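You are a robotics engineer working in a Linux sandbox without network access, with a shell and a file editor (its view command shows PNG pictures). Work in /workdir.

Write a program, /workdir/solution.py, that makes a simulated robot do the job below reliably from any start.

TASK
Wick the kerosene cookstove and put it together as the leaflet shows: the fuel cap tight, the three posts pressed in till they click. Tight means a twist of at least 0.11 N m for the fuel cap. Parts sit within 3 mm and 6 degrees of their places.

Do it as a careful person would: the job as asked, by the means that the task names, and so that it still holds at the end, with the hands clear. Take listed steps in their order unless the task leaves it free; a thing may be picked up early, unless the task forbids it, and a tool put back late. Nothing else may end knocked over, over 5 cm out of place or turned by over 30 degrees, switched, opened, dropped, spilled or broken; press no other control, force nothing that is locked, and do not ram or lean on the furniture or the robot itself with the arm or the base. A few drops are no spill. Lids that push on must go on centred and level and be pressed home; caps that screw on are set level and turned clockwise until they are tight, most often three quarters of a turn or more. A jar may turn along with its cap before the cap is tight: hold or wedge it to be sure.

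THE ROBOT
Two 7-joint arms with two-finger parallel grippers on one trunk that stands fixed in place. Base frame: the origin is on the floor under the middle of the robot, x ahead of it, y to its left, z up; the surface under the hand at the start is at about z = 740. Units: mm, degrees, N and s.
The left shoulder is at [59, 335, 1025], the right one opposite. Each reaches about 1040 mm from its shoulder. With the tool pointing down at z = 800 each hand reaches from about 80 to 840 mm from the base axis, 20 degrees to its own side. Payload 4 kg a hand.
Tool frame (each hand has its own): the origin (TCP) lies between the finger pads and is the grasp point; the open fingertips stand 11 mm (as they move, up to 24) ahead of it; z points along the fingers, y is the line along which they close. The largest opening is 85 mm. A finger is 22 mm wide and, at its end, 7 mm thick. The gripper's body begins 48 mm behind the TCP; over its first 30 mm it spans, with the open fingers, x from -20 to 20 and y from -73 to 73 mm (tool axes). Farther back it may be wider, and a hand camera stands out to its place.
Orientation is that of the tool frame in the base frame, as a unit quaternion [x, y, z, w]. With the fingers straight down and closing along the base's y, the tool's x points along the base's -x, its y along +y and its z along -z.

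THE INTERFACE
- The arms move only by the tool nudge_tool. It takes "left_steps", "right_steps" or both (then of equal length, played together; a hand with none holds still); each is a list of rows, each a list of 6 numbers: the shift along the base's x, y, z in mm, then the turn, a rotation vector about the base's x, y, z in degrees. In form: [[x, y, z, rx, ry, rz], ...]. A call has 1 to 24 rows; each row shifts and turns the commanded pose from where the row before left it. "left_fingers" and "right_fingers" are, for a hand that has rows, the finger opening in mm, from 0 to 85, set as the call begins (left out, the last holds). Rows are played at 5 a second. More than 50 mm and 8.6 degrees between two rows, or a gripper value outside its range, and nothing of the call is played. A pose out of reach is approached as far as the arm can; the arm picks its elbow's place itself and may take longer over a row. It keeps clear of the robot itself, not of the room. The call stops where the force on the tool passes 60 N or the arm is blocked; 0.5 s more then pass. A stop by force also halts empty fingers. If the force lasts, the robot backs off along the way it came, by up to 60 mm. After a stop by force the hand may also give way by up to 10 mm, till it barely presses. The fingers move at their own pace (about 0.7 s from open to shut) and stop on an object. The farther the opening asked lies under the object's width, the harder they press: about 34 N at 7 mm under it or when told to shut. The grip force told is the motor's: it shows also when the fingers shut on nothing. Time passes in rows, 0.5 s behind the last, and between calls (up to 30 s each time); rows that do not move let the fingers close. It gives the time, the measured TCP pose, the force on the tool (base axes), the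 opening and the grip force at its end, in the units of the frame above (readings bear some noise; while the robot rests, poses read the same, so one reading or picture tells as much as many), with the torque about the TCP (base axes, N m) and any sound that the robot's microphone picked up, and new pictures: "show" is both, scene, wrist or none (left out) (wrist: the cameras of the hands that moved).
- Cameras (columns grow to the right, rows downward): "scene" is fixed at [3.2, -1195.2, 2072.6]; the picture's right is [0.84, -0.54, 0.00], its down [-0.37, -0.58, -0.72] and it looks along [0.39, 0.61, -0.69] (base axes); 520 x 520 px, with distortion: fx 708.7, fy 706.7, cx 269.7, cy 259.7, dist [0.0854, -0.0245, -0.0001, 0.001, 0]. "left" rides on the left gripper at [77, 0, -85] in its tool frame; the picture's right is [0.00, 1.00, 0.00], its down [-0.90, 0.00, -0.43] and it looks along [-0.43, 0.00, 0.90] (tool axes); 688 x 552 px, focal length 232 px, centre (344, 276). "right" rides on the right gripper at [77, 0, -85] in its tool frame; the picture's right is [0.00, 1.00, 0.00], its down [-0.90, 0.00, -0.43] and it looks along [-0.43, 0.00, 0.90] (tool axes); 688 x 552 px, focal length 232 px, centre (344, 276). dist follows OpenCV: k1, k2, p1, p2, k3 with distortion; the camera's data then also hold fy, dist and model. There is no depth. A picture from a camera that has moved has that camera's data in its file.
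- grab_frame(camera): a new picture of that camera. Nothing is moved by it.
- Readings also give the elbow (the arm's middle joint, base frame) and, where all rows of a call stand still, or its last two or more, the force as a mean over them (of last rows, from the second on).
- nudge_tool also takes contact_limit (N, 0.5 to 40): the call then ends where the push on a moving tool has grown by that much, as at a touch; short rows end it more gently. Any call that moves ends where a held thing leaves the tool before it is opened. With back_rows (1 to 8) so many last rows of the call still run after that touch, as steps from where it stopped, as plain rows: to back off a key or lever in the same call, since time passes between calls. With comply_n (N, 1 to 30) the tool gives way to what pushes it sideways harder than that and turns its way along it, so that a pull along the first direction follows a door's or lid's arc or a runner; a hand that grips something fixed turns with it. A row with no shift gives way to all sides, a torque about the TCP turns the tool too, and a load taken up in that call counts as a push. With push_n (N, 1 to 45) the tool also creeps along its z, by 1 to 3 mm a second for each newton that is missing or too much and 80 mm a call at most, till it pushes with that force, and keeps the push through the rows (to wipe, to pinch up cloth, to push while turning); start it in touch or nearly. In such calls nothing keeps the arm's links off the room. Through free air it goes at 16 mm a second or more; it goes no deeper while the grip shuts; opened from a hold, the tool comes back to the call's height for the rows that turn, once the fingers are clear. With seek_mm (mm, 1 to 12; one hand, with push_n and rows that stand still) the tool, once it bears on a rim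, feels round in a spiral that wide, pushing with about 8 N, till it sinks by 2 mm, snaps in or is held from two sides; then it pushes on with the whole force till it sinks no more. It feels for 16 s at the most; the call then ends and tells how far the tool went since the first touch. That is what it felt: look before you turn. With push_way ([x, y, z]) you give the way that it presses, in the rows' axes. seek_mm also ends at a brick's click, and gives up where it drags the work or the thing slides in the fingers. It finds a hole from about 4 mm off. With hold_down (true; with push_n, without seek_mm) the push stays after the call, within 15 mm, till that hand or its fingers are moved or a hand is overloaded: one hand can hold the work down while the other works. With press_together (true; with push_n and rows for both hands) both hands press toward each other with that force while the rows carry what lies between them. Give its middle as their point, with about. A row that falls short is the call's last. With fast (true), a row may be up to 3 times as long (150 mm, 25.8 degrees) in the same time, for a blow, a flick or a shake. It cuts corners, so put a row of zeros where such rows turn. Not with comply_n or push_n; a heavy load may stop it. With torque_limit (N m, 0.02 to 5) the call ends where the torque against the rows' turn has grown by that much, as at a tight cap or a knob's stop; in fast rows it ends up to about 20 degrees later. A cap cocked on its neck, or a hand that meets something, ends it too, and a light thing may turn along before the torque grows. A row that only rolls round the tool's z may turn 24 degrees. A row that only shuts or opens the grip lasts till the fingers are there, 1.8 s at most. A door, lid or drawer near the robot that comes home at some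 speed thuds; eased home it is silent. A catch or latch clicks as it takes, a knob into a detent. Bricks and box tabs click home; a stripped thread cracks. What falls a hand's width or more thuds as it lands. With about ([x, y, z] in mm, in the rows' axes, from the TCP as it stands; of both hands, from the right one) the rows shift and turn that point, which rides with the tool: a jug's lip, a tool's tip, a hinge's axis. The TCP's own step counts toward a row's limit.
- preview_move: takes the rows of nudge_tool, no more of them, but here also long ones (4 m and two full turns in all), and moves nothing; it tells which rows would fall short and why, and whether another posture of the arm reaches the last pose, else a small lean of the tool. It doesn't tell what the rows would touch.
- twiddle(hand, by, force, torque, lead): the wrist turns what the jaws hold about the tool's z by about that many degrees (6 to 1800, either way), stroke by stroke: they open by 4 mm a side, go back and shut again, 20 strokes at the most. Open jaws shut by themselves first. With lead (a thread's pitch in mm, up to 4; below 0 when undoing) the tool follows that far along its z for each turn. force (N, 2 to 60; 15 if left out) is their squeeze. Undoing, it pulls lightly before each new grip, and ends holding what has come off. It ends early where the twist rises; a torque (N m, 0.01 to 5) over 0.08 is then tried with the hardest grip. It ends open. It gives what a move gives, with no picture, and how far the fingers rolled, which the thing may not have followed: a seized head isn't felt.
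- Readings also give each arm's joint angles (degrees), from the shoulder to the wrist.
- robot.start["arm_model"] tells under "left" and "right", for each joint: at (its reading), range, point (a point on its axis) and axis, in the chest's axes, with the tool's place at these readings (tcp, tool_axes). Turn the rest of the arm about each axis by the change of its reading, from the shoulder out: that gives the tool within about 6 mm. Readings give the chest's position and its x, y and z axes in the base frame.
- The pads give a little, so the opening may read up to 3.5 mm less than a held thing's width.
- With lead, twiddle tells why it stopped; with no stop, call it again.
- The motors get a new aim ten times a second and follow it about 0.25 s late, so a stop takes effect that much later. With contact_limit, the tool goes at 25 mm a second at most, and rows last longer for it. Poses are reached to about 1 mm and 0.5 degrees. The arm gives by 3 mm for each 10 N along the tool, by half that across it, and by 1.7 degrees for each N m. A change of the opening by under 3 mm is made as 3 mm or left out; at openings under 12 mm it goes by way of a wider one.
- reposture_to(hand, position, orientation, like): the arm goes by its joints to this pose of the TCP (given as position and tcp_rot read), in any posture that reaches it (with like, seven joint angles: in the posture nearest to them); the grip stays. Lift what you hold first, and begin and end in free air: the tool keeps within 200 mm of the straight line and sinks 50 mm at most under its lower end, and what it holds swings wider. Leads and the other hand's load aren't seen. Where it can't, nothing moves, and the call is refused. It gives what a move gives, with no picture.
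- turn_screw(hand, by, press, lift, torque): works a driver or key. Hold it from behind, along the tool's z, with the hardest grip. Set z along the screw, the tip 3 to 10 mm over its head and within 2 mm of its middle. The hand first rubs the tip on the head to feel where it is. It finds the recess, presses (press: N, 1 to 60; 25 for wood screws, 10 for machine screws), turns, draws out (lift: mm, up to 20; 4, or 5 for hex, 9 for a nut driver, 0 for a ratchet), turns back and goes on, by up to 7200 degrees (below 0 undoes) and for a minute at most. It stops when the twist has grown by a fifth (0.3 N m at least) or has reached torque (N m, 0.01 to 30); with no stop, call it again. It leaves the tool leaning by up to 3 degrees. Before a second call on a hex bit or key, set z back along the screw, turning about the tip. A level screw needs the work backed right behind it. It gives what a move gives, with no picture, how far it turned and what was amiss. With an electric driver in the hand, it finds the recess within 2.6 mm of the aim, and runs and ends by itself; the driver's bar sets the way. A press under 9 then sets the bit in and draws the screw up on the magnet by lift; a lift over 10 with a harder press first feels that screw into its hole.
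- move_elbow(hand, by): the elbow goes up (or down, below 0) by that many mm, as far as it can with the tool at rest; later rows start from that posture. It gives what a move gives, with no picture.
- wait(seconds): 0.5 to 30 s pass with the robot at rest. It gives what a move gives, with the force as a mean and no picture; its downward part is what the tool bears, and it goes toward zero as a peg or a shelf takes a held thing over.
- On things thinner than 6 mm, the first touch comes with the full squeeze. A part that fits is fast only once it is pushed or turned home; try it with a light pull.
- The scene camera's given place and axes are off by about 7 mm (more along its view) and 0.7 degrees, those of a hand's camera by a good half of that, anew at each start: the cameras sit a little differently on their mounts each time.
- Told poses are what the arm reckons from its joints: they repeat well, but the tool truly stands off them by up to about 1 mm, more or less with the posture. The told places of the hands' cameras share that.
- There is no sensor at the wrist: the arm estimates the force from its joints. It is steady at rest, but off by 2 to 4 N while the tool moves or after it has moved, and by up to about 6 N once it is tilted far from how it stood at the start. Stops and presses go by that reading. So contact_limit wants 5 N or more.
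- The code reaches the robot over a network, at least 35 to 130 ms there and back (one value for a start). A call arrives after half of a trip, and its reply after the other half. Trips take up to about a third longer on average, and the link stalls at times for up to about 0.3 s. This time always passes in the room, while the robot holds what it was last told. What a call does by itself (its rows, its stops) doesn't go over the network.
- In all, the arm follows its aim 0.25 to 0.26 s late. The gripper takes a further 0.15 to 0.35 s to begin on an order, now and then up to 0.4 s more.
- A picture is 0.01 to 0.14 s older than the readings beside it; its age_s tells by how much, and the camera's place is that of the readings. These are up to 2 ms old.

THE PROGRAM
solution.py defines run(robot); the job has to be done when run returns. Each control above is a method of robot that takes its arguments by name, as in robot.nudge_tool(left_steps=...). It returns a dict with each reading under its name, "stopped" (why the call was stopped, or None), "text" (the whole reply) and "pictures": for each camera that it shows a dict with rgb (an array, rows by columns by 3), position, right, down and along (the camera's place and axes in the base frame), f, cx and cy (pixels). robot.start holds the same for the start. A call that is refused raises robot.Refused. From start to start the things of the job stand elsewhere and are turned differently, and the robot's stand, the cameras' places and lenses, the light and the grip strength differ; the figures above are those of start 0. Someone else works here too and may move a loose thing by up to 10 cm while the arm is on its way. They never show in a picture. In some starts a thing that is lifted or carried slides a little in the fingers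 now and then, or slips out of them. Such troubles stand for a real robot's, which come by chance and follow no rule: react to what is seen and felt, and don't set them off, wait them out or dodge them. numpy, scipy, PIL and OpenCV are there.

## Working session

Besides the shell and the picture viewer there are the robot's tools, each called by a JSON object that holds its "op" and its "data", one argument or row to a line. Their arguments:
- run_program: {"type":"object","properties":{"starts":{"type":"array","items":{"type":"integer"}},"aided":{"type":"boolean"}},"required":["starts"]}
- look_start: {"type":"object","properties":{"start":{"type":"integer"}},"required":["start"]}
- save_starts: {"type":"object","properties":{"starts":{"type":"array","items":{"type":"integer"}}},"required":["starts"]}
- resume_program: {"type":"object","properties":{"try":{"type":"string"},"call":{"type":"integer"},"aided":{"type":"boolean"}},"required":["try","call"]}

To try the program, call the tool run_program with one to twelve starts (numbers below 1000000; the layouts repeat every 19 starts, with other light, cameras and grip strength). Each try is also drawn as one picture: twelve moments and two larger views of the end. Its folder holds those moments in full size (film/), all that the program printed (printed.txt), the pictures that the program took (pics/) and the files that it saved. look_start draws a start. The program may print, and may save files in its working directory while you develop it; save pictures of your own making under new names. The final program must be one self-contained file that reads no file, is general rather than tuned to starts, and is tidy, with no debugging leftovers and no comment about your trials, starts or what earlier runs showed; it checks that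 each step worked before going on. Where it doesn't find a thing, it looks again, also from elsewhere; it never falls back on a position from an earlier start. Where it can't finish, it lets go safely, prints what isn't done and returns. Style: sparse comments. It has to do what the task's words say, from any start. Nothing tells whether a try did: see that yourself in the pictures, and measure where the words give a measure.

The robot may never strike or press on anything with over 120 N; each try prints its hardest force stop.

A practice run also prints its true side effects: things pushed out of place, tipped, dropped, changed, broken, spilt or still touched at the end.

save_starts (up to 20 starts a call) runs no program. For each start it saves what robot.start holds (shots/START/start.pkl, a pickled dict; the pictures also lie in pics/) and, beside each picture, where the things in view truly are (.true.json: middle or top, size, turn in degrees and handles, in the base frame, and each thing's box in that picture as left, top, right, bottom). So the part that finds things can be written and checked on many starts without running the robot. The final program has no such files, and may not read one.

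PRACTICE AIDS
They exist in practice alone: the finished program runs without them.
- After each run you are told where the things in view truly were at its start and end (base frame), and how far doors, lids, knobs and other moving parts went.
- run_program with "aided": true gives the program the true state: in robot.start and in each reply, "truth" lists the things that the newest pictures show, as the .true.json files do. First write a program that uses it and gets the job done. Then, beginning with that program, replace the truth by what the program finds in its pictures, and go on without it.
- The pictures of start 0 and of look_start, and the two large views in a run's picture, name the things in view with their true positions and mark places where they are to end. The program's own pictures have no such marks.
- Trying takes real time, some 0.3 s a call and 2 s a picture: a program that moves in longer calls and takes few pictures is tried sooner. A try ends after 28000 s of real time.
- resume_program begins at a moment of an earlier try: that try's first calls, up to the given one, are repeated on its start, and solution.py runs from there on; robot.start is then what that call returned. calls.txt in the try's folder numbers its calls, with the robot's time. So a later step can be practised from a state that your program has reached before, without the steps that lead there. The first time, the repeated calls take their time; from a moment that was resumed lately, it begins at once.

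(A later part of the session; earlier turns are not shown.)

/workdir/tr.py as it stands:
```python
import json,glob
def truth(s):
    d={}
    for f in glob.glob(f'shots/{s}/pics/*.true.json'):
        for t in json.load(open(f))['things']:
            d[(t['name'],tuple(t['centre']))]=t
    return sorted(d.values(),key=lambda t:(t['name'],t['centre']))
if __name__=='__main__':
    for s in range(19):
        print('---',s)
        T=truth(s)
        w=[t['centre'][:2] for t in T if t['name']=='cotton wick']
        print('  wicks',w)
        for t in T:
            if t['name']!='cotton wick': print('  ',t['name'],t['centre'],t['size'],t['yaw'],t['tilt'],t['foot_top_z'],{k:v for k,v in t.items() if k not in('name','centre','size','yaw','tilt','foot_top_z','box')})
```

```bash
cd /workdir; cat src/b_view.py; cat off.py; cat t1.py; cat kin.py; cat lib1.py
```

```text
# ---------------------------------------------------------------- pictures

class View:
    """One picture. A hand camera's view has the tool's pose, and a mount that calibration corrects."""

    def __init__(self, picture, arm=None):
        self.rgb, self.arm = picture["rgb"], arm
        self.focal = np.array([picture["f"], picture.get("fy", picture["f"])])
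        self.centre = np.array([picture["cx"], picture["cy"]])
        self.dist = picture.get("dist")
        self.told = Pose(picture["position"], np.c_[picture["right"], picture["down"], picture["along"]])
        self.tool, self.opening = (arm.pose, arm.opening) if arm else (None, None)
        self.screens = []

    @property
    def camera(self):
        return self.tool @ self.arm.mount if self.arm else self.told

    def pixels(self, q):
        """Where points given in the camera's frame show."""
        xy = q[..., :2] / np.maximum(q[..., 2:], 1.0)
        if self.dist is not None:
            r2 = np.minimum((xy ** 2).sum(-1, keepdims=True), 1.0)
            xy = xy * (1 + self.dist[0] * r2 + self.dist[1] * r2 ** 2)
        return xy * self.focal + self.centre

    def project(self, points):
        return self.pixels(self.camera.inv(points))

    @cached_property
    def image(self):
        return cv2.GaussianBlur(self.rgb.astype(np.float32), (0, 0), 0.6)

    @cached_property
    def free(self):
        """1 where the own gripper is not in the way."""
        mask = np.ones(self.rgb.shape[:2], np.uint8)
        mask[:2] = mask[-2:] = mask[:, :2] = mask[:, -2:] = 0
        if self.arm:
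            for box in hand_boxes(self.opening)[:14]:
                corners = self.pixels(self.arm.mount.inv(box_corners(box)))
                cv2.fillConvexPoly(mask, cv2.convexHull(np.rint(corners).astype(np.int32)), 0)
        return cv2.erode(mask, np.ones((3, 3), np.uint8)).astype(np.float32)


def sample(image, uv):
    """The image at any array of pixel places; 0 outside it."""
    flat = np.clip(uv, -9, 2000).reshape(-1, 2).astype(np.float32)
    rows = -(-max(len(flat), 1) // 1024)
    grid = np.resize(flat, (rows, 1024, 2)) if len(flat) else np.zeros((1, 1, 2), np.float32)
    values = cv2.remap(image, grid, None, cv2.INTER_LINEAR)
    return values.reshape((-1,) + image.shape[2:])[:len(flat)].reshape(uv.shape[:-1] + image.shape[2:])


# ---------------------------------------------------------------- fitting shapes to edges

Match = namedtuple("Match", "points normals found weights")
Fit = namedtuple("Fit", "pose support count")


def match_edges(view, shape, seen, reach):
    """Looks for the picture's edge across each point of the shape's outline; seen is its pose to the camera."""
    points, tangents = shape.outline(seen.inv.p)
    q = seen(points)
    uv = view.pixels(q)
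    keep = q[:, 2] > 20
    if shape.name != "fingers":
        keep &= sample(view.free, uv) > 0.99
    for other, pose in view.screens:
        if other is not shape:
            to_other = pose.inv @ view.camera
            keep &= ~other.hides(to_other(q), to_other.p)
    points, uv = points[keep], uv[keep]
    run = unit(view.pixels(seen(points + 0.5 * tangents[keep])) - uv)
    normals = run[:, ::-1] * (1, -1)
    steps = np.arange(-np.ceil(2 * reach) - 4, np.ceil(2 * reach) + 5) / 2
    spots = uv[:, None] + normals[:, None] * steps[:, None]
    strip = sum(sample(view.image, spots + k * run[:, None]) for k in (-1, 0, 1)) / 3
    level = (strip[:, 6:] + strip[:, :-6]).mean(-1) / 2 + 25
    slope = norm(strip[:, 4:-2] - strip[:, 2:-4])
    before, at, after = slope[:, :-2], slope[:, 1:-1], slope[:, 2:]
    contrast = np.clip((at - 2.0) / level[:, 1:-1] / 0.12, 0, None)
    strength = np.where((at >= before) & (at > after), contrast / np.sqrt(1 + contrast ** 2), 0)
    if shape.name != "fingers":
        strength *= sample(view.free, spots[:, 4:-4]) > 0.5
    steps = steps[4:-4]
    best = np.arange(len(uv)), np.argmax(strength * np.exp(-0.5 * (steps / reach) ** 2), 1)
    bend = np.minimum(before[best] - 2 * at[best] + after[best], -1e-6)
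    offset = steps[best[1]] + np.clip(0.25 * (before[best] - after[best]) / bend, -0.25, 0.25)
    return Match(points, normals, uv + normals * offset[:, None], strength[best])


def misses(view, match, seen):
    return ((view.pixels(seen(match.points)) - match.found) * match.normals).sum(1)


def solve(layout, spreads, reaches):
    """Finds the parameters for which the (view, shape, pose to camera) terms of layout lie on edges."""
    spreads = np.array(spreads, float)
    x = np.zeros(len(spreads))
    for reach in reaches:
        matches = [match_edges(*term, reach) for term in layout(x)]
        weights = np.concatenate([m.weights for m in matches])

        def residuals(at):
            return np.concatenate([misses(view, m, seen) for (view, _, seen), m in zip(layout(at), matches)])

        r = residuals(x)
        J = np.stack([(residuals(x + 0.05 * e) - r) / 0.05 for e in np.eye(len(x))], 1)
        step = np.zeros(len(x))
        for scale in (0.7 * reach, 0.4 * reach, 0.3 * reach):
            w = weights / (1 + ((r + J @ step) / scale) ** 2) ** 2 / max(1.0, 0.4 * reach) ** 2
            step = -np.linalg.solve(J.T @ (J * w[:, None]) + np.diag(spreads ** -2), J.T @ (w * r) + x / spreads ** 2)
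        x = x + step
    return x


def support(shape, pose, views):
    """The share of the visible outline that lies on edges, and how many of its points are visible."""
    hits = []
    for view in views:
        seen = view.camera.inv @ pose
        match = match_edges(view, shape, seen, 1.5)
        hits.append(match.weights * np.exp(-0.5 * (misses(view, match, seen) / 0.8) ** 2))
    hits = np.concatenate(hits)
    return hits.sum() / (len(hits) + 5), len(hits)


def fit(shape, pose, views, spreads, reaches=(6, 4, 3, 2, 1.5), axes=np.eye(3), about=None):
    """Refines a pose; spreads are the shifts along and the turns about the axes that it may take."""
    spreads = np.array(spreads, float)
    loose = spreads > 0
    about = pose(shape.middle) if about is None else about
    cameras = [view.camera.inv for view in views]

    def posed(x):
        change = np.zeros(6)
        change[loose] = x
        return pose.turned(axes @ change[3:], about) + axes @ change[:3]

    def layout(x):
        now = posed(x)
        return [(view, shape, camera @ now) for view, camera in zip(views, cameras)]

    best = posed(solve(layout, spreads[loose], reaches))
    return Fit(best, *support(shape, best, views))


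class Fingers:
    """The fingertips' edges that the own camera sees against the background."""
    name = "fingers"

    def __init__(self, opening):
        g, tip = opening / 2, tip_reach(opening)
        self.edges = joined([line((x0, s * y0, z0), (x1, s * y1, z1), 1.5) for s in (1, -1)
                             for x0, y0, z0, x1, y1, z1 in ((11, g + 1, tip, 11, g + 6.5, tip),
                                                            (9, g, tip, -9, g, tip),
                                                            (-11, g, tip - 3, -11, g, tip - 24),
                                                            (11, g + 7.5, tip - 1, 11, g + 7.5, tip - 30))])

    def outline(self, eye):
        return self.edges


def calibrate(arm, stove, views, reaches=(5, 4, 3, 2, 1.5, 1.5)):
    """Corrects the camera's mount from views of the stove and of the own fingers. Gives the stove's pose."""
    fingers = Fingers(views[0].opening)

    def unpack(x):
        return arm.mount @ Pose(x[:3], turn(x[3:6])), stove @ Pose(x[6:9], turn(UP * x[9]))

    def layout(x):
        mount, place = unpack(x)
        terms = [(view, STOVE, ((view.tool + x[10 + 3 * k:13 + 3 * k]) @ mount).inv @ place)
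                 for k, view in enumerate(views)]
        return terms + [(view, fingers, mount.inv) for view in views]

    arm.mount, stove = unpack(solve(layout, [5] * 3 + [0.5] * 3 + [9] * 4 + [0.15] * 3 * len(views), reaches))
    return stove
import pickle,glob,time
from PIL import Image,ImageDraw
for _f in sorted(glob.glob('/workdir/src/[a-y]_*.py')): exec(compile(open(_f).read(),_f,'exec'))
def load(f): return pickle.load(open(f,'rb'))
M0=Pose((77,0,-85),np.c_[Y,unit([-.903,0,-.43]),unit([-.43,0,.903])])
class FA:
    def __init__(s,side): s.side=side; s.mount=M0
def oldview(f,arm,told=False):
    p=load(f); st=p['st']; h=arm.side
    arm.pose=Pose(st[h+'_position'],Rotation.from_quat(st[h+'_tcp_rot']).as_matrix()); arm.opening=st[h+'_opening']
    v=View(p,arm)
    if told: v.tool=v.told@M0.inv
    return v
def draw(view,items,box=None,S=3,pad=25,mask=False):
    pts=[]
    for shape,pose in items:
        seen=view.camera.inv@pose; m=match_edges(view,shape,seen,1.5)
        uv=view.pixels(seen(m.points)); ok=m.weights*np.exp(-.5*(misses(view,m,seen)/.8)**2)
        pts+=list(zip(uv,ok))
    if box is None:
        U=np.array([u for u,_ in pts]) if pts else np.array([[300,250],[400,350]]); box=(*np.floor(U.min(0)-pad).astype(int),*np.ceil(U.max(0)+pad).astype(int))
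    if S<0: S=-S/max(box[2]-box[0],box[3]-box[1])
    rgb=(255*(view.rgb/255.)**.75).astype(np.uint8)
    if mask: rgb[view.free<.5,2]=140
    im=Image.fromarray(rgb).crop(box); im=im.resize((int(im.width*S),int(im.height*S)),Image.BICUBIC); d=ImageDraw.Draw(im)
    for u,ok in pts:
        x,y=(u+.5-box[:2])*S; d.ellipse([x-1,y-1,x+1,y+1],fill=(0,255,255) if ok>.4 else (255,0,255))
    return im
def cat(ims,f='v/a.png',cols=1):
    rows=[ims[i:i+cols] for i in range(0,len(ims),cols)]
    M=Image.new('RGB',(max(sum(i.width for i in r) for r in rows),sum(max(i.height for i in r) for r in rows))); y=0
    for r in rows:
        x=0
        for i in r: M.paste(i,(x,y)); x+=i.width
        y+=max(i.height for i in r)
    M.save(f)
def fmt(P): return f'{P.p.round(1)} ax{P.axis.round(3)} yaw{bearing(P.R[:,0]):.1f}'
from off import *
ims=[]
for h,told in (('right',0),('right',1),('left',0),('left',1)):
    a=FA(h); V=[oldview(f'runs/005_start9/{h[0]}{k}.pkl',a,told) for k in (0,1,2,3,4,5,7,8)]
    c=load(f'c9{h[0]}.pkl'); a.mount=M0@Pose(c[:3],turn(c[3:6]))
    t=time.time(); S=calibrate(a,Pose((625,-10,752)),V,(2,2,1.5,1.5)); d=M0.inv@a.mount
    print(h,told,d.p.round(2),rotvec(d.R).round(2),fmt(S),time.time()-t,[round(support(STOVE,S,[v])[0],2) for v in V])
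    F=np.array([fit(STOVE,S,[v],(9,9,9,0,0,0),(2,1.5)).pose.p-S.p for v in V]); print(F.std(0).round(2))
    if not told: ims+=[draw(V[2],[(STOVE,S),(Fingers(85.2),V[2].tool)],(210,130,490,420),2.5),draw(V[3],[(Fingers(85.2),V[3].tool)],(210,300,310,400),7)]
cat(ims,cols=2)
import numpy as np
from scipy.spatial.transform import Rotation as Rot
UP=np.array([0,0,1.])
def unit(v): v=np.asarray(v,float); return v/np.linalg.norm(v,axis=-1,keepdims=True)
def rot(axis,deg): return Rot.from_rotvec(unit(axis)*np.radians(deg)).as_matrix()
def tool_rot(heading,tilt):
    a,t=np.radians([heading,tilt]); h=np.array([np.cos(a),np.sin(a),0])
    z=np.sin(t)*h-np.cos(t)*UP; x=np.cos(t)*h+np.sin(t)*UP
    return np.c_[x,np.cross(z,x),z]
def ik(side,p,R,swivel=0):
    m=np.array([1,-1.,1]) if side=='left' else np.ones(3)
    S=np.array([60,-330.,1025]); z=R[:,2]*m; x=R[:,0]*m
    W=p*m-309.4*z-S; d=np.linalg.norm(W); a,b=420.8,314.3
    if not 243<d<734: return None
    u=W/d; v=unit(UP-u*u[2]); v=rot(u,swivel)@v
    c=(a*a+d*d-b*b)/(2*a*d); e=u*c+v*np.sqrt(1-c*c); f=(W-a*e)/b
    def ang(p,q,n): return np.degrees(np.arctan2(np.cross(p,q)@n,p@q))
    y2=unit(np.cross(UP,e)); y4=unit(np.cross(e,f)); y6=unit(np.cross(f,z))
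    return np.array([np.degrees(np.arctan2(e[1],e[0])),ang(UP,e,y2),-ang(y2,y4,e),ang(e,f,y4),-ang(y4,y6,f),ang(f,z,y6),-ang(np.cross(z,y6),x,z)])
if __name__=='__main__':
    import pickle
    for s in (0,1,2,5,9,18):
        d=pickle.load(open(f'shots/{s}/start.pkl','rb'))
        for h in('left','right'):
            R=Rot.from_quat(d[h+'_tcp_rot']).as_matrix(); q=np.array(d[h+'_joint angles'])
            b=min(range(-60,61),key=lambda w:np.abs(ik(h,np.array(d[h+'_position']),R,w)-q)[:3].sum())
            print(s,h,b,q,ik(h,np.array(d[h+'_position']),R,b).round())
import numpy as np
from scipy.spatial.transform import Rotation as Rot
UP=np.array([0,0,1.])
def unit(v): v=np.asarray(v,float); return v/np.linalg.norm(v,axis=-1,keepdims=True)
def rot(axis,deg): return Rot.from_rotvec(unit(axis)*np.radians(deg)).as_matrix()
def tool_rot(heading,tilt):
    a,t=np.radians([heading,tilt]); h=np.array([np.cos(a),np.sin(a),0])
    z=np.sin(t)*h-np.cos(t)*UP; x=np.cos(t)*h+np.sin(t)*UP
    return np.c_[x,np.cross(z,x),z]
def ik(side,p,R,swivel=0):
    m=np.array([1,-1.,1]) if side=='left' else np.ones(3)
    S=np.array([60,-330.,1025]); z=R[:,2]*m; x=R[:,0]*m
    W=p*m-309.4*z-S; d=np.linalg.norm(W); a,b=420.8,314.3
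    if not 243<d<734: return None
    u=W/d; v=unit(UP-u*u[2]); v=rot(u,swivel)@v
    c=(a*a+d*d-b*b)/(2*a*d); e=u*c+v*np.sqrt(1-c*c); f=(W-a*e)/b
    def ang(p,q,n): return np.degrees(np.arctan2(np.cross(p,q)@n,p@q))
    y2=unit(np.cross(UP,e)); y4=unit(np.cross(e,f)); y6=unit(np.cross(f,z))
    return np.array([np.degrees(np.arctan2(e[1],e[0])),ang(UP,e,y2),-ang(y2,y4,e),ang(e,f,y4),-ang(y4,y6,f),ang(f,z,y6),-ang(np.cross(z,y6),x,z)])
import pickle
from PIL import Image
CAM=np.array([77,0,-85.]); ALONG=np.array([-0.431,0,0.9024])
class B:
    def __init__(s,robot):
        s.r=robot; s.st=robot.start
    def pose(s,h): return np.array(s.st[h+'_position'],float),Rot.from_quat(s.st[h+'_tcp_rot']).as_matrix()
    def info(s,h,tag=''):
        t=s.st; extra=[l for l in t['text'].split('\n') if not l.startswith(('left_','right_','chest','time','right joints','left joints'))]
        print(tag,t['time'],t[h+'_position'],'F',t[h+'_ft_force'],'T',t[h+'_ft_torque'],'o',t[h+'_opening'],t[h+'_finger_force'],[e[:230] for e in extra])
    def move(s,h,p,R=None,step=45,ang=8,fingers=None,**kw):
        p0,R0=s.pose(h)
        if R is None: R=R0
        d=np.array(p,float)-p0; w=np.degrees(Rot.from_matrix(R@R0.T).as_rotvec())
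        n=max(1,int(np.ceil(max(np.linalg.norm(d)/step,np.linalg.norm(w)/ang))))
        row=[float(v) for v in np.r_[d,w]/n]
        while n>0:
            a={h+'_steps':[row]*min(n,24)}
            if fingers is not None: a[h+'_fingers']=fingers
            s.st=s.r.nudge_tool(**a,**kw); n-=24
            if s.st['stopped']: break
        return s.st
    def rel(s,h,d,n=1,w=(0,0,0),fingers=None,**kw):
        a={h+'_steps':[[float(v)/n for v in list(d)+list(w)]]*n}
        if fingers is not None: a[h+'_fingers']=fingers
        s.st=s.r.nudge_tool(**a,**kw); return s.st
    def grip(s,h,w): return s.rel(h,[0,0,0],fingers=w)
    def go(s,h,p,R,fingers=None):
        s.move(h,p,R,fingers=fingers); s.move(h,p,R)
    def repost(s,h,p,R):
        q=ik(h,np.array(p,float),R,10)
        s.st=s.r.reposture_to(hand=h,position=[float(v) for v in p],orientation=[float(v) for v in Rot.from_matrix(R).as_quat()],like=[float(v) for v in q])
        print('repost',q.round(),s.st[h+'_joint angles'],s.st[h+'_position'],s.st['time'])
    def look(s,h,target,dist,R,name):
        p=np.array(target)-R@ALONG*dist-R@CAM
        q=ik(h,p,R,10)
        if q is None: print(name,'unreachable'); return
        s.move(h,p,R); print(name,p.round(),(s.st[h+'_position']-p).round(1),q.round(),np.round(s.st[h+'_joint angles']))
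        s.snap(h,name)
    def snap(s,h,name):
        pic=s.r.grab_frame(camera=h)['pictures'][h]
        pic=dict(pic,st={k:v for k,v in s.st.items() if k.startswith(('left','right'))})
        pickle.dump(pic,open(name+'.pkl','wb')); Image.fromarray(pic['rgb']).save(name+'.png')
        return pic
def ext(w): return 9.9+np.sqrt(57.15**2-(w/2-4.9)**2)-43.04
def things(st,name): return [t for t in st['truth'] if t['name']==name]

def tipat(p,R,w,d=0): return np.array(p,float)-R[:,2]*(ext(w)-d)
```

View /workdir/start0/pics/000_scene.png

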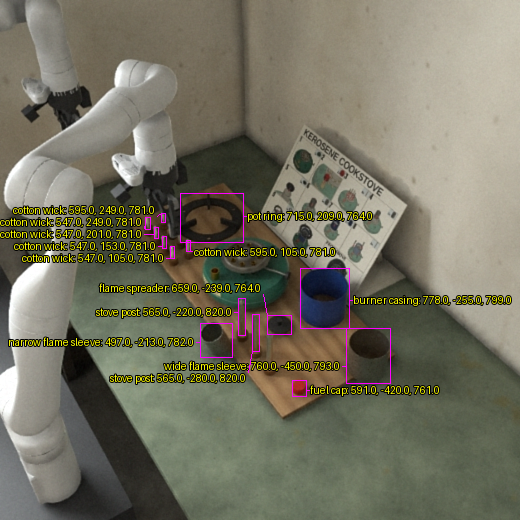

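```bash
cd /workdir; python tr.py; ls runs/005_start9 runs/007_start9 shots/0 pics | head -120; cat m.py; cat mont.py
```

```text
--- 0
  wicks [[547.0, 105.0], [547.0, 153.0], [547.0, 201.0], [547.0, 249.0], [595.0, 105.0], [595.0, 153.0], [595.0, 201.0], [595.0, 249.0]]
   burner casing [778.0, -255.0, 799.0] [116.0, 116.0, 94.0] -90.0 0 [752.0, 846.0] {}
   flame spreader [659.0, -239.0, 764.0] [59.0, 59.0, 25.0] -8.0 0 [752.0, 777.0] {}
   fuel cap [591.0, -420.0, 761.0] [31.0, 29.0, 18.0] -116.0 0 [752.0, 770.0] {}
   narrow flame sleeve [497.0, -213.0, 782.0] [56.0, 56.0, 70.0] -106.0 18 [738.0, 825.0] {}
   pot ring [715.0, 209.0, 764.0] [196.0, 196.0, 24.0] -89.0 0 [752.0, 776.0] {}
   stove post [565.0, -280.0, 820.0] [14.0, 13.0, 136.0] -90.0 0 [752.0, 888.0] {}
   stove post [565.0, -220.0, 820.0] [14.0, 13.0, 136.0] -90.0 0 [752.0, 888.0] {}
   wide flame sleeve [760.0, -450.0, 793.0] [93.0, 93.0, 82.0] 65.0 0 [752.0, 834.0] {}
--- 1
  wicks [[547.0, 205.0], [547.0, 253.0], [547.0, 301.0], [547.0, 349.0], [595.0, 205.0], [595.0, 253.0], [595.0, 301.0], [595.0, 349.0]]
   burner casing [778.0, -155.0, 799.0] [116.0, 116.0, 94.0] -90.0 0 [752.0, 846.0] {}
   flame spreader [669.0, -312.0, 764.0] [59.0, 59.0, 25.0] -167.0 0 [752.0, 777.0] {}
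   fuel cap [509.0, -264.0, 756.0] [31.0, 29.0, 18.0] -62.0 32 [737.0, 774.0] {}
   narrow flame sleeve [588.0, -332.0, 787.0] [56.0, 56.0, 70.0] 91.0 0 [752.0, 822.0] {}
   pot ring [735.0, 300.0, 764.0] [196.0, 196.0, 24.0] -90.0 0 [752.0, 776.0] {}
   stove post [565.0, -180.0, 820.0] [14.0, 13.0, 136.0] -90.0 0 [752.0, 888.0] {}
   stove post [565.0, -120.0, 820.0] [14.0, 13.0, 136.0] -90.0 0 [752.0, 888.0] {}
   wide flame sleeve [797.0, -337.0, 793.0] [93.0, 93.0, 82.0] 164.0 0 [752.0, 834.0] {}
--- 2
  wicks [[597.0, 155.0], [597.0, 203.0], [597.0, 251.0], [597.0, 299.0], [645.0, 155.0], [645.0, 203.0], [645.0, 251.0], [645.0, 299.0]]
   burner casing [828.0, -205.0, 799.0] [116.0, 116.0, 94.0] -90.0 0 [752.0, 846.0] {}
   flame spreader [710.0, -280.0, 764.0] [59.0, 59.0, 25.0] -90.0 0 [752.0, 777.0] {}
   fuel cap [515.0, -315.0, 749.0] [31.0, 29.0, 18.0] -11.0 180 [740.0, 758.0] {}
   narrow flame sleeve [650.0, -405.0, 787.0] [56.0, 56.0, 70.0] -9.0 0 [752.0, 822.0] {}
   pot ring [785.0, 250.0, 764.0] [196.0, 196.0, 24.0] -90.0 0 [752.0, 776.0] {}
   stove post [615.0, -230.0, 820.0] [14.0, 13.0, 136.0] -90.0 0 [752.0, 888.0] {}
   stove post [615.0, -170.0, 820.0] [14.0, 13.0, 136.0] -90.0 0 [752.0, 888.0] {}
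   wide flame sleeve [869.0, -345.0, 793.0] [93.0, 93.0, 82.0] -70.0 0 [752.0, 834.0] {}
--- 3
  wicks [[497.0, 55.0], [497.0, 103.0], [497.0, 151.0], [497.0, 199.0], [545.0, 55.0], [545.0, 103.0], [545.0, 151.0], [545.0, 199.0]]
   burner casing [728.0, -305.0, 799.0] [116.0, 116.0, 94.0] -90.0 0 [752.0, 846.0] {}
   flame spreader [571.0, -401.0, 764.0] [59.0, 59.0, 25.0] -180.0 0 [752.0, 777.0] {}
   fuel cap [545.0, -556.0, 749.0] [31.0, 29.0, 18.0] 100.0 180 [740.0, 758.0] {}
   narrow flame sleeve [482.0, -464.0, 787.0] [56.0, 56.0, 70.0] 114.0 0 [752.0, 822.0] {}
   pot ring [685.0, 150.0, 764.0] [196.0, 196.0, 24.0] -90.0 0 [752.0, 776.0] {}
   stove post [515.0, -330.0, 820.0] [14.0, 13.0, 136.0] -90.0 0 [752.0, 888.0] {}
   stove post [515.0, -270.0, 820.0] [14.0, 13.0, 136.0] -90.0 0 [752.0, 888.0] {}
   wide flame sleeve [774.0, -443.0, 793.0] [93.0, 93.0, 82.0] -101.0 0 [752.0, 834.0] {}
--- 4
  wicks [[497.0, 155.0], [497.0, 203.0], [497.0, 251.0], [497.0, 299.0], [545.0, 155.0], [545.0, 203.0], [545.0, 251.0], [545.0, 299.0]]
   burner casing [728.0, -205.0, 799.0] [116.0, 116.0, 94.0] -90.0 0 [752.0, 846.0] {}
   flame spreader [458.0, -111.0, 760.0] [59.0, 59.0, 25.0] 85.0 24 [736.0, 785.0] {}
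   fuel cap [641.0, -354.0, 761.0] [31.0, 29.0, 18.0] -26.0 0 [752.0, 770.0] {}
   narrow flame sleeve [615.0, -190.0, 787.0] [56.0, 56.0, 70.0] -90.0 0 [752.0, 822.0] {}
   pot ring [670.0, 310.0, 764.0] [196.0, 196.0, 24.0] -176.0 0 [752.0, 776.0] {}
   stove post [515.0, -230.0, 820.0] [14.0, 13.0, 136.0] -90.0 0 [752.0, 888.0] {}
   stove post [515.0, -170.0, 820.0] [14.0, 13.0, 136.0] -90.0 0 [752.0, 888.0] {}
   wide flame sleeve [801.0, -404.0, 788.0] [93.0, 93.0, 82.0] 55.0 9 [740.0, 836.0] {}
--- 5
  wicks [[547.0, 255.0], [547.0, 303.0], [547.0, 351.0], [547.0, 399.0], [595.0, 255.0], [595.0, 303.0], [595.0, 351.0], [595.0, 399.0]]
   burner casing [778.0, -105.0, 799.0] [116.0, 116.0, 94.0] -90.0 0 [752.0, 846.0] {}
   flame spreader [570.0, -319.0, 761.0] [59.0, 59.0, 25.0] 137.0 27 [731.0, 792.0] {}
   fuel cap [683.0, -156.0, 761.0] [31.0, 29.0, 18.0] 132.0 0 [752.0, 770.0] {}
   narrow flame sleeve [461.0, -85.0, 767.0] [56.0, 56.0, 70.0] -86.0 90 [733.0, 801.0] {}
   pot ring [722.0, 361.0, 764.0] [196.0, 196.0, 24.0] 89.0 0 [752.0, 776.0] {}
   stove post [565.0, -130.0, 820.0] [14.0, 13.0, 136.0] -90.0 0 [752.0, 888.0] {}
   stove post [565.0, -70.0, 820.0] [14.0, 13.0, 136.0] -90.0 0 [752.0, 888.0] {}
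   wide flame sleeve [803.0, -283.0, 793.0] [93.0, 93.0, 82.0] 159.0 0 [752.0, 834.0] {}
--- 6
  wicks [[497.0, 155.0], [497.0, 203.0], [497.0, 251.0], [497.0, 299.0], [545.0, 155.0], [545.0, 203.0], [545.0, 251.0], [545.0, 299.0]]
   burner casing [728.0, -205.0, 799.0] [116.0, 116.0, 94.0] -90.0 0 [752.0, 846.0] {}
   flame spreader [557.0, -346.0, 764.0] [59.0, 59.0, 25.0] 2.0 0 [752.0, 777.0] {}
   fuel cap [514.0, -457.0, 749.0] [31.0, 29.0, 18.0] -7.0 180 [740.0, 758.0] {}
   narrow flame sleeve [625.0, -258.0, 787.0] [56.0, 56.0, 70.0] 0.0 0 [752.0, 822.0] {}
   pot ring [685.0, 250.0, 764.0] [196.0, 196.0, 24.0] -90.0 0 [752.0, 776.0] {}
   stove post [515.0, -230.0, 820.0] [14.0, 13.0, 136.0] -90.0 0 [752.0, 888.0] {}
   stove post [515.0, -170.0, 820.0] [14.0, 13.0, 136.0] -90.0 0 [752.0, 888.0] {}
   wide flame sleeve [766.0, -411.0, 789.0] [93.0, 93.0, 82.0] 79.0 11 [736.0, 842.0] {}
--- 7
  wicks [[497.0, 155.0], [497.0, 203.0], [497.0, 251.0], [497.0, 299.0], [545.0, 155.0], [545.0, 203.0], [545.0, 251.0], [545.0, 299.0]]
   burner casing [728.0, -205.0, 799.0] [116.0, 116.0, 94.0] -90.0 0 [752.0, 846.0] {}
   flame spreader [488.0, -367.0, 764.0] [59.0, 59.0, 25.0] -42.0 0 [752.0, 777.0] {}
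   fuel cap [459.0, -193.0, 756.0] [31.0, 29.0, 18.0] -178.0 31 [740.0, 772.0] {}
   narrow flame sleeve [612.0, -374.0, 787.0] [56.0, 56.0, 70.0] -3.0 0 [752.0, 822.0] {}
   pot ring [730.0, 318.0, 764.0] [196.0, 196.0, 24.0] 87.0 0 [752.0, 776.0] {}
   stove post [515.0, -230.0, 820.0] [14.0, 13.0, 136.0] -90.0 0 [752.0, 888.0] {}
   stove post [515.0, -170.0, 820.0] [14.0, 13.0, 136.0] -90.0 0 [752.0, 888.0] {}
   wide flame sleeve [772.0, -357.0, 793.0] [93.0, 93.0, 82.0] -115.0 0 [752.0, 834.0] {}
--- 8
  wicks [[547.0, 255.0], [547.0, 303.0], [547.0, 351.0], [547.0, 399.0], [595.0, 255.0], [595.0, 303.0], [595.0, 351.0], [595.0, 399.0]]
   burner casing [778.0, -105.0, 799.0] [116.0, 116.0, 94.0] -90.0 0 [752.0, 846.0] {}
   flame spreader [543.0, -286.0, 764.0] [59.0, 59.0, 25.0] -42.0 0 [752.0, 777.0] {}
   fuel cap [633.0, -211.0, 761.0] [31.0, 29.0, 18.0] -25.0 0 [752.0, 770.0] {}
   narrow flame sleeve [499.0, 177.0, 782.0] [56.0, 56.0, 70.0] 23.0 19 [737.0, 827.0] {}
   pot ring [735.0, 350.0, 764.0] [196.0, 196.0, 24.0] -90.0 0 [752.0, 776.0] {}
   stove post [565.0, -130.0, 820.0] [14.0, 13.0, 136.0] -90.0 0 [752.0, 888.0] {}
   stove post [565.0, -70.0, 820.0] [14.0, 13.0, 136.0] -90.0 0 [752.0, 888.0] {}
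   wide flame sleeve [799.0, -268.0, 793.0] [93.0, 93.0, 82.0] 149.0 0 [752.0, 834.0] {}
--- 9
  wicks [[497.0, 155.0], [497.0, 203.0], [497.0, 251.0], [497.0, 299.0], [545.0, 155.0], [545.0, 203.0], [545.0, 251.0], [545.0, 299.0]]
   burner casing [728.0, -205.0, 799.0] [116.0, 116.0, 94.0] -90.0 0 [752.0, 846.0] {}
   flame spreader [610.0, -280.0, 764.0] [59.0, 59.0, 25.0] -90.0 0 [752.0, 777.0] {}
   fuel cap [531.0, -357.0, 761.0] [31.0, 29.0, 18.0] -55.0 0 [752.0, 770.0] {}
   narrow flame sleeve [615.0, -190.0, 787.0] [56.0, 56.0, 70.0] -90.0 0 [752.0, 822.0] {}
   pot ring [685.0, 250.0, 764.0] [196.0, 196.0, 24.0] -90.0 0 [752.0, 776.0] {}
   stove post [515.0, -230.0, 820.0] [14.0, 13.0, 136.0] -90.0 0 [752.0, 888.0] {}
   stove post [515.0, -170.0, 820.0] [14.0, 13.0, 136.0] -90.0 0 [752.0, 888.0] {}
   wide flame sleeve [779.0, -381.0, 791.0] [93.0, 93.0, 82.0] 106.0 14 [736.0, 846.0] {}
--- 10
  wicks [[597.0, 55.0], [597.0, 103.0], [597.0, 151.0], [597.0, 199.0], [645.0, 55.0], [645.0, 103.0], [645.0, 151.0], [645.0, 199.0]]
   burner casing [828.0, -305.0, 799.0] [116.0, 116.0, 94.0] -90.0 0 [752.0, 846.0] {}
   flame spreader [556.0, -160.0, 760.0] [59.0, 59.0, 25.0] 92.0 21 [737.0, 783.0] {}
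   fuel cap [651.0, -499.0, 761.0] [31.0, 29.0, 18.0] 107.0 0 [752.0, 770.0] {}
   narrow flame sleeve [684.0, -298.0, 787.0] [56.0, 56.0, 70.0] -170.0 0 [752.0, 822.0] {}
   pot ring [785.0, 150.0, 764.0] [196.0, 196.0, 24.0] -90.0 0 [752.0, 776.0] {}
   stove post [615.0, -330.0, 820.0] [14.0, 13.0, 136.0] -90.0 0 [752.0, 888.0] {}
   stove post [615.0, -270.0, 820.0] [14.0, 13.0, 136.0] -90.0 0 [752.0, 888.0] {}
   wide flame sleeve [791.0, -490.0, 793.0] [93.0, 93.0, 82.0] 6.0 0 [752.0, 834.0] {}
--- 11
  wicks [[547.0, 105.0], [547.0, 153.0], [547.0, 201.0], [547.0, 249.0], [595.0, 105.0], [595.0, 153.0], [595.0, 201.0], [595.0, 249.0]]
   burner casing [778.0, -255.0, 799.0] [116.0, 116.0, 94.0] -90.0 0 [752.0, 846.0] {}
   flame spreader [559.0, -417.0, 764.0] [59.0, 59.0, 25.0] -137.0 0 [752.0, 777.0] {}
   fuel cap [509.0, -335.0, 756.0] [31.0, 29.0, 18.0] -149.0 31 [737.0, 774.0] {}
   narrow flame sleeve [652.0, -317.0, 787.0] [56.0, 56.0, 70.0] 8.0 0 [752.0, 822.0] {}
   pot ring [735.0, 200.0, 764.0] [196.0, 196.0, 24.0] -90.0 0 [752.0, 776.0] {}
   stove post [565.0, -280.0, 820.0] [14.0, 13.0, 136.0] -90.0 0 [752.0, 888.0] {}
   stove post [565.0, -220.0, 820.0] [14.0, 13.0, 136.0] -90.0 0 [752.0, 888.0] {}
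   wide flame sleeve [748.0, -457.0, 793.0] [93.0, 93.0, 82.0] -177.0 0 [752.0, 834.0] {}
--- 12
  wicks [[597.0, 205.0], [597.0, 253.0], [597.0, 301.0], [597.0, 349.0], [645.0, 205.0], [645.0, 253.0], [645.0, 301.0], [645.0, 349.0]]
   burner casing [828.0, -155.0, 799.0] [116.0, 116.0, 94.0] -90.0 0 [752.0, 846.0] {}
   flame spreader [585.0, -309.0, 764.0] [59.0, 59.0, 25.0] 95.0 0 [752.0, 777.0] {}
   fuel cap [699.0, -372.0, 755.0] [31.0, 29.0, 18.0] 149.0 31 [737.0, 774.0] {}
   narrow flame sleeve [673.0, -136.0, 787.0] [56.0, 56.0, 70.0] 28.0 0 [752.0, 822.0] {}
   pot ring [785.0, 300.0, 764.0] [196.0, 196.0, 24.0] -90.0 0 [752.0, 776.0] {}
   stove post [615.0, -180.0, 820.0] [14.0, 13.0, 136.0] -90.0 0 [752.0, 888.0] {}
   stove post [615.0, -120.0, 820.0] [14.0, 13.0, 136.0] -90.0 0 [752.0, 888.0] {}
   wide flame sleeve [806.0, -352.0, 793.0] [93.0, 93.0, 82.0] 25.0 0 [752.0, 834.0] {}
--- 13
  wicks [[497.0, 55.0], [497.0, 103.0], [497.0, 151.0], [497.0, 199.0], [545.0, 55.0], [545.0, 103.0], [545.0, 151.0], [545.0, 199.0]]
   burner casing [728.0, -305.0, 799.0] [116.0, 116.0, 94.0] -90.0 0 [752.0, 846.0] {}
   flame spreader [603.0, -281.0, 764.0] [59.0, 59.0, 25.0] 128.0 0 [752.0, 777.0] {}
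   fuel cap [653.0, -497.0, 761.0] [31.0, 29.0, 18.0] -114.0 0 [752.0, 770.0] {}
   narrow flame sleeve [413.0, -152.0, 767.0] [56.0, 56.0, 70.0] 95.0 90 [733.0, 801.0] {}
   pot ring [703.0, 248.0, 764.0] [196.0, 196.0, 24.0] 118.0 0 [752.0, 776.0] {}
   stove post [515.0, -330.0, 820.0] [14.0, 13.0, 136.0] -90.0 0 [752.0, 888.0] {}
   stove post [515.0, -270.0, 820.0] [14.0, 13.0, 136.0] -90.0 0 [752.0, 888.0] {}
   wide flame sleeve [734.0, -470.0, 793.0] [93.0, 93.0, 82.0] 94.0 0 [752.0, 834.0] {}
--- 14
  wicks [[547.0, 55.0], [547.0, 103.0], [547.0, 151.0], [547.0, 199.0], [595.0, 55.0], [595.0, 103.0], [595.0, 151.0], [595.0, 199.0]]
   burner casing [778.0, -305.0, 799.0] [116.0, 116.0, 94.0] -90.0 0 [752.0, 846.0] {}
   flame spreader [580.0, -484.0, 764.0] [59.0, 59.0, 25.0] -109.0 0 [752.0, 777.0] {}
   fuel cap [733.0, -411.0, 761.0] [31.0, 29.0, 18.0] 100.0 0 [752.0, 770.0] {}
   narrow flame sleeve [691.0, -507.0, 787.0] [56.0, 56.0, 70.0] -176.0 0 [752.0, 822.0] {}
   pot ring [769.0, 234.0, 764.0] [196.0, 196.0, 24.0] 9.0 0 [752.0, 776.0] {}
   stove post [565.0, -330.0, 820.0] [14.0, 13.0, 136.0] -90.0 0 [752.0, 888.0] {}
   stove post [565.0, -270.0, 820.0] [14.0, 13.0, 136.0] -90.0 0 [752.0, 888.0] {}
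   wide flame sleeve [805.0, -521.0, 789.0] [93.0, 93.0, 82.0] 21.0 12 [739.0, 840.0] {}
--- 15
  wicks [[597.0, 205.0], [597.0, 253.0], [597.0, 301.0], [597.0, 349.0], [645.0, 205.0], [645.0, 253.0], [645.0, 301.0], [645.0, 349.0]]
   burner casing [828.0, -155.0, 799.0] [116.0, 116.0, 94.0] -90.0 0 [752.0, 846.0] {}
   flame spreader [899.0, -308.0, 761.0] [59.0, 59.0, 25.0] 119.0 28 [731.0, 791.0] {}
   fuel cap [593.0, -337.0, 761.0] [31.0, 29.0, 18.0] -149.0 0 [752.0, 770.0] {}
   narrow flame sleeve [715.0, -140.0, 787.0] [56.0, 56.0, 70.0] -90.0 0 [752.0, 822.0] {}
   pot ring [785.0, 300.0, 764.0] [196.0, 196.0, 24.0] -90.0 0 [752.0, 776.0] {}
   stove post [615.0, -180.0, 820.0] [14.0, 13.0, 136.0] -90.0 0 [752.0, 888.0] {}
   stove post [615.0, -120.0, 820.0] [14.0, 13.0, 136.0] -90.0 0 [752.0, 888.0] {}
   wide flame sleeve [718.0, -379.0, 790.0] [93.0, 93.0, 82.0] -171.0 12 [739.0, 841.0] {}
--- 16
  wicks [[497.0, 155.0], [497.0, 203.0], [497.0, 251.0], [497.0, 299.0], [545.0, 155.0], [545.0, 203.0], [545.0, 251.0], [545.0, 299.0]]
   burner casing [728.0, -205.0, 799.0] [116.0, 116.0, 94.0] -90.0 0 [752.0, 846.0] {}
   flame spreader [643.0, -320.0, 764.0] [59.0, 59.0, 25.0] 96.0 0 [752.0, 777.0] {}
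   fuel cap [608.0, -422.0, 755.0] [31.0, 29.0, 18.0] 175.0 31 [739.0, 772.0] {}
   narrow flame sleeve [506.0, -375.0, 787.0] [56.0, 56.0, 70.0] 89.0 0 [752.0, 822.0] {}
   pot ring [685.0, 250.0, 764.0] [196.0, 196.0, 24.0] -90.0 0 [752.0, 776.0] {}
   stove post [515.0, -230.0, 820.0] [14.0, 13.0, 136.0] -90.0 0 [752.0, 888.0] {}
   stove post [515.0, -170.0, 820.0] [14.0, 13.0, 136.0] -90.0 0 [752.0, 888.0] {}
   wide flame sleeve [764.0, -337.0, 793.0] [93.0, 93.0, 82.0] -18.0 0 [752.0, 834.0] {}
--- 17
  wicks [[597.0, 155.0], [597.0, 203.0], [597.0, 251.0], [597.0, 299.0], [645.0, 155.0], [645.0, 203.0], [645.0, 251.0], [645.0, 299.0]]
   burner casing [828.0, -205.0, 799.0] [116.0, 116.0, 94.0] -90.0 0 [752.0, 846.0] {}
   flame spreader [556.0, -338.0, 760.0] [59.0, 59.0, 25.0] -92.0 21 [737.0, 783.0] {}
   fuel cap [575.0, -218.0, 761.0] [31.0, 29.0, 18.0] -91.0 0 [752.0, 770.0] {}
   narrow flame sleeve [673.0, -256.0, 787.0] [56.0, 56.0, 70.0] -128.0 0 [752.0, 822.0] {}
   pot ring [785.0, 250.0, 764.0] [196.0, 196.0, 24.0] -90.0 0 [752.0, 776.0] {}
   stove post [615.0, -230.0, 820.0] [14.0, 13.0, 136.0] -90.0 0 [752.0, 888.0] {}
   stove post [615.0, -170.0, 820.0] [14.0, 13.0, 136.0] -90.0 0 [752.0, 888.0] {}
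   wide flame sleeve [659.0, -424.0, 791.0] [93.0, 93.0, 82.0] -104.0 14 [738.0, 844.0] {}
--- 18
  wicks [[597.0, 255.0], [597.0, 303.0], [597.0, 351.0], [597.0, 399.0], [645.0, 255.0], [645.0, 303.0], [645.0, 351.0], [645.0, 399.0]]
   burner casing [828.0, -105.0, 799.0] [116.0, 116.0, 94.0] -90.0 0 [752.0, 846.0] {}
   flame spreader [695.0, -195.0, 764.0] [59.0, 59.0, 25.0] -109.0 0 [752.0, 777.0] {}
   fuel cap [878.0, -207.0, 761.0] [31.0, 29.0, 18.0] -172.0 0 [752.0, 770.0] {}
   narrow flame sleeve [683.0, -105.0, 787.0] [56.0, 56.0, 70.0] 89.0 0 [752.0, 822.0] {}
   pot ring [785.0, 350.0, 764.0] [196.0, 196.0, 24.0] -90.0 0 [752.0, 776.0] {}
   stove post [615.0, -130.0, 820.0] [14.0, 13.0, 136.0] -90.0 0 [752.0, 888.0] {}
   stove post [615.0, -70.0, 820.0] [14.0, 13.0, 136.0] -90.0 0 [752.0, 888.0] {}
   wide flame sleeve [897.0, -315.0, 788.0] [93.0, 93.0, 82.0] 1.0 9 [737.0, 838.0] {}
pics:

runs/005_start9:
calls.txt
film
film.png
g0.pkl
g0.png
g1.pkl
g1.png
g2.pkl
g2.png
g3.pkl
g3.png
g4.pkl
g4.png
g5.pkl
g5.png
l0.pkl
l0.png
l1.pkl
l1.png
l2.pkl
l2.png
l3.pkl
l3.png
l4.pkl
l4.png
l5.pkl
l5.png
l6.pkl
l6.png
l7.pkl
l7.png
l8.pkl
l8.png
l9.pkl
l9.png
pics
printed.txt
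r0.pkl
r0.png
r1.pkl
r1.png
r2.pkl
r2.png
r3.pkl
r3.png
r4.pkl
r4.png
r5.pkl
r5.png
r6.pkl
r6.png
r7.pkl
r7.png
r8.pkl
r8.png
r9.pkl
r9.png
solution.py

runs/007_start9:
b0.pkl
b0.png
b1.pkl
b1.png
b2.pkl
b2.png
b3.pkl
b3.png
c1.pkl
c1.png
c1b.pkl
c1b.png
c2.pkl
c2.png
c3.pkl
c3.png
c40.pkl
c40.png
c41.pkl
c41.png
c42.pkl
c42.png
calls.txt
film
film.png
n0.pkl
n0.png
n1.pkl
n1.png
n2.pkl
n2.png
n3.pkl
n3.png
p00.pkl
p00.png
p01.pkl
p01.png
p02.pkl
p02.png
p03.pkl
p03.png
p10.pkl
p10.png
p11.pkl
p11.png
p12.pkl
p12.png
p13.pkl
p13.png
p20.pkl
p20.png
p21.pkl
p21.png
p22.pkl
p22.png
p23.pkl
p23.png
def run(robot):
    b=B(robot)
    b.repost('left',[560,330,1050],tool_rot(0,15))
    b.repost('right',[560,-300,1050],tool_rot(0,15))
    T=np.array([625,-10,0.]); h='right'
    R=tool_rot(-60,0)
    b.move(h,[531,-357,950],R,fingers=45)
    b.go(h,[531,-357,784],R)
    b.grip(h,0); b.info(h,'cap'); b.snap(h,'c1')
    b.move(h,[531,-357,950],R); b.snap(h,'c1b')
    R=tool_rot(45,0)
    b.move(h,[534,-10,950],R)
    b.go(h,[534,-10,874],R); b.info(h,'over'); b.snap(h,'c2')
    b.rel(h,[0,0,-16],12,contact_limit=5); b.info(h,'on neck'); b.snap(h,'c3')
    for k in range(3):
        b.st=robot.twiddle(hand=h,by=720,force=25,torque=0.25,lead=2.5); b.info(h,'tw'); print(b.st[h+'_joint angles'],[t for t in b.st['truth'] if 'cap' in t['name']])
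        b.snap(h,f'c4{k}')
    b.rel(h,[0,0,100],3)
    def carry(name,foot,grip,w,wo,R,to,R2,depth,high=980):
        p=tipat(grip,R,w); b.move(h,[p[0],p[1],high],R,fingers=wo); b.go(h,p,R)
        b.grip(h,0); b.info(h,name); g=R.T@(np.array(b.st[h+'_position'])-foot); b.snap(h,name+'0')
        b.move(h,[p[0],p[1],high],R); b.st=robot.wait(seconds=.5); b.info(h,'lift'); b.snap(h,name+'1')
        p=np.array(to)+R2@g; b.move(h,[p[0],p[1],high],R2); b.go(h,p+[0,0,depth],R2); b.snap(h,name+'2')
        b.rel(h,[0,0,-depth-6],(depth+6)//2,contact_limit=6); b.info(h,'down'); print('  foot',(np.array(b.st[h+'_position'])-R2@g).round(1))
        return p
    R=tool_rot(30,20)
    p=carry('n',[615,-190,752],[615+7,-190+4,797],56,75,R,[625,-10,841],R,20)
    b.grip(h,70); b.rel(h,[0,0,50],2); b.snap(h,'n3')
    p=carry('s',[610,-280,752],[610+2,-280+1,766],14,30,R,[625,-10,908],R,16,high=1000)
    b.grip(h,26); b.rel(h,[0,0,50],2); b.snap(h,'s3')
    R=tool_rot(0,20)
    p=carry('b',[728,-205,752],[728+3,-205-57.5,828],1,20,R,[625,-10,841],R,20,high=1050)
    b.grip(h,8); b.info(h,'open'); b.rel(h,[0,0,60],2); b.snap(h,'b3')
    for k,(y,a,hd) in enumerate(((-170,0,60),(-230,120,30),(-290,240,30))):
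        R=tool_rot(hd,20); z=R[:,2]; to=T+[85*np.cos(np.radians(a)),85*np.sin(np.radians(a)),812]
        p=carry(f'p{k}',[515,y,752],np.array([515,y,868])+z*8,13,30,R,to,R,24,high=1050)
        for j in range(8):
            b.rel(h,[0,0,-2],1); b.info(h,'  press')
            if 'click' in b.st['text'] or b.st[h+'_ft_force'][2]>42: break
        b.snap(h,f'p{k}3'); b.grip(h,24); b.rel(h,[0,0,60],2)
    b.move(h,[560,-300,1050],tool_rot(0,15))
    h='left'; R=tool_rot(0,10)
    p=carry('r',[685,250,752],[685-70,250,758],8,30,R,[625,-10,938],R,24,high=1020)
    b.grip(h,24); b.rel(h,[0,0,60],2); b.snap(h,'r3')
import sys
from PIL import Image
import numpy as np
# mont.py out cols scale [crop x0,y0,x1,y1] [rot] files
out=sys.argv[1]; cols=int(sys.argv[2]); sc=float(sys.argv[3]); a=sys.argv[4:]
crop=None; rot=False
if ',' in a[0]: crop=tuple(map(int,a.pop(0).split(',')))
if a[0]=='rot': rot=True; a.pop(0)
ims=[Image.open(f).convert('RGB') for f in a]
if crop: ims=[i.crop(crop) for i in ims]
if rot: ims=[i.rotate(180) for i in ims]
ims=[i.resize((int(i.width*sc),int(i.height*sc)),Image.LANCZOS) for i in ims]
w=max(i.width for i in ims); h=max(i.height for i in ims)
rows=(len(ims)+cols-1)//cols
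M=Image.new('RGB',(w*cols,h*rows))
for k,i in enumerate(ims): M.paste(i,(k%cols*w,k//cols*h))
M.save(out)
```

```bash
cd /workdir; python mont.py v/a.png 2 1 rot runs/005_start9/r0.png runs/005_start9/r2.png runs/007_start9/c2.png runs/007_start9/p12.png; python mont.py v/b.png 4 0.6 shots/{0,1,2,3,4,5}/pics/*_left.png shots/{0,1,2,3,4,5}/pics/*_right.png; ls shots/0 shots/0/pics
```

```text
shots/0:
pics
start.pkl

shots/0/pics:
000_left.json
000_left.png
000_left.true.json
000_right.json
000_right.png
000_right.true.json
000_scene.json
000_scene.png
000_scene.true.json
```

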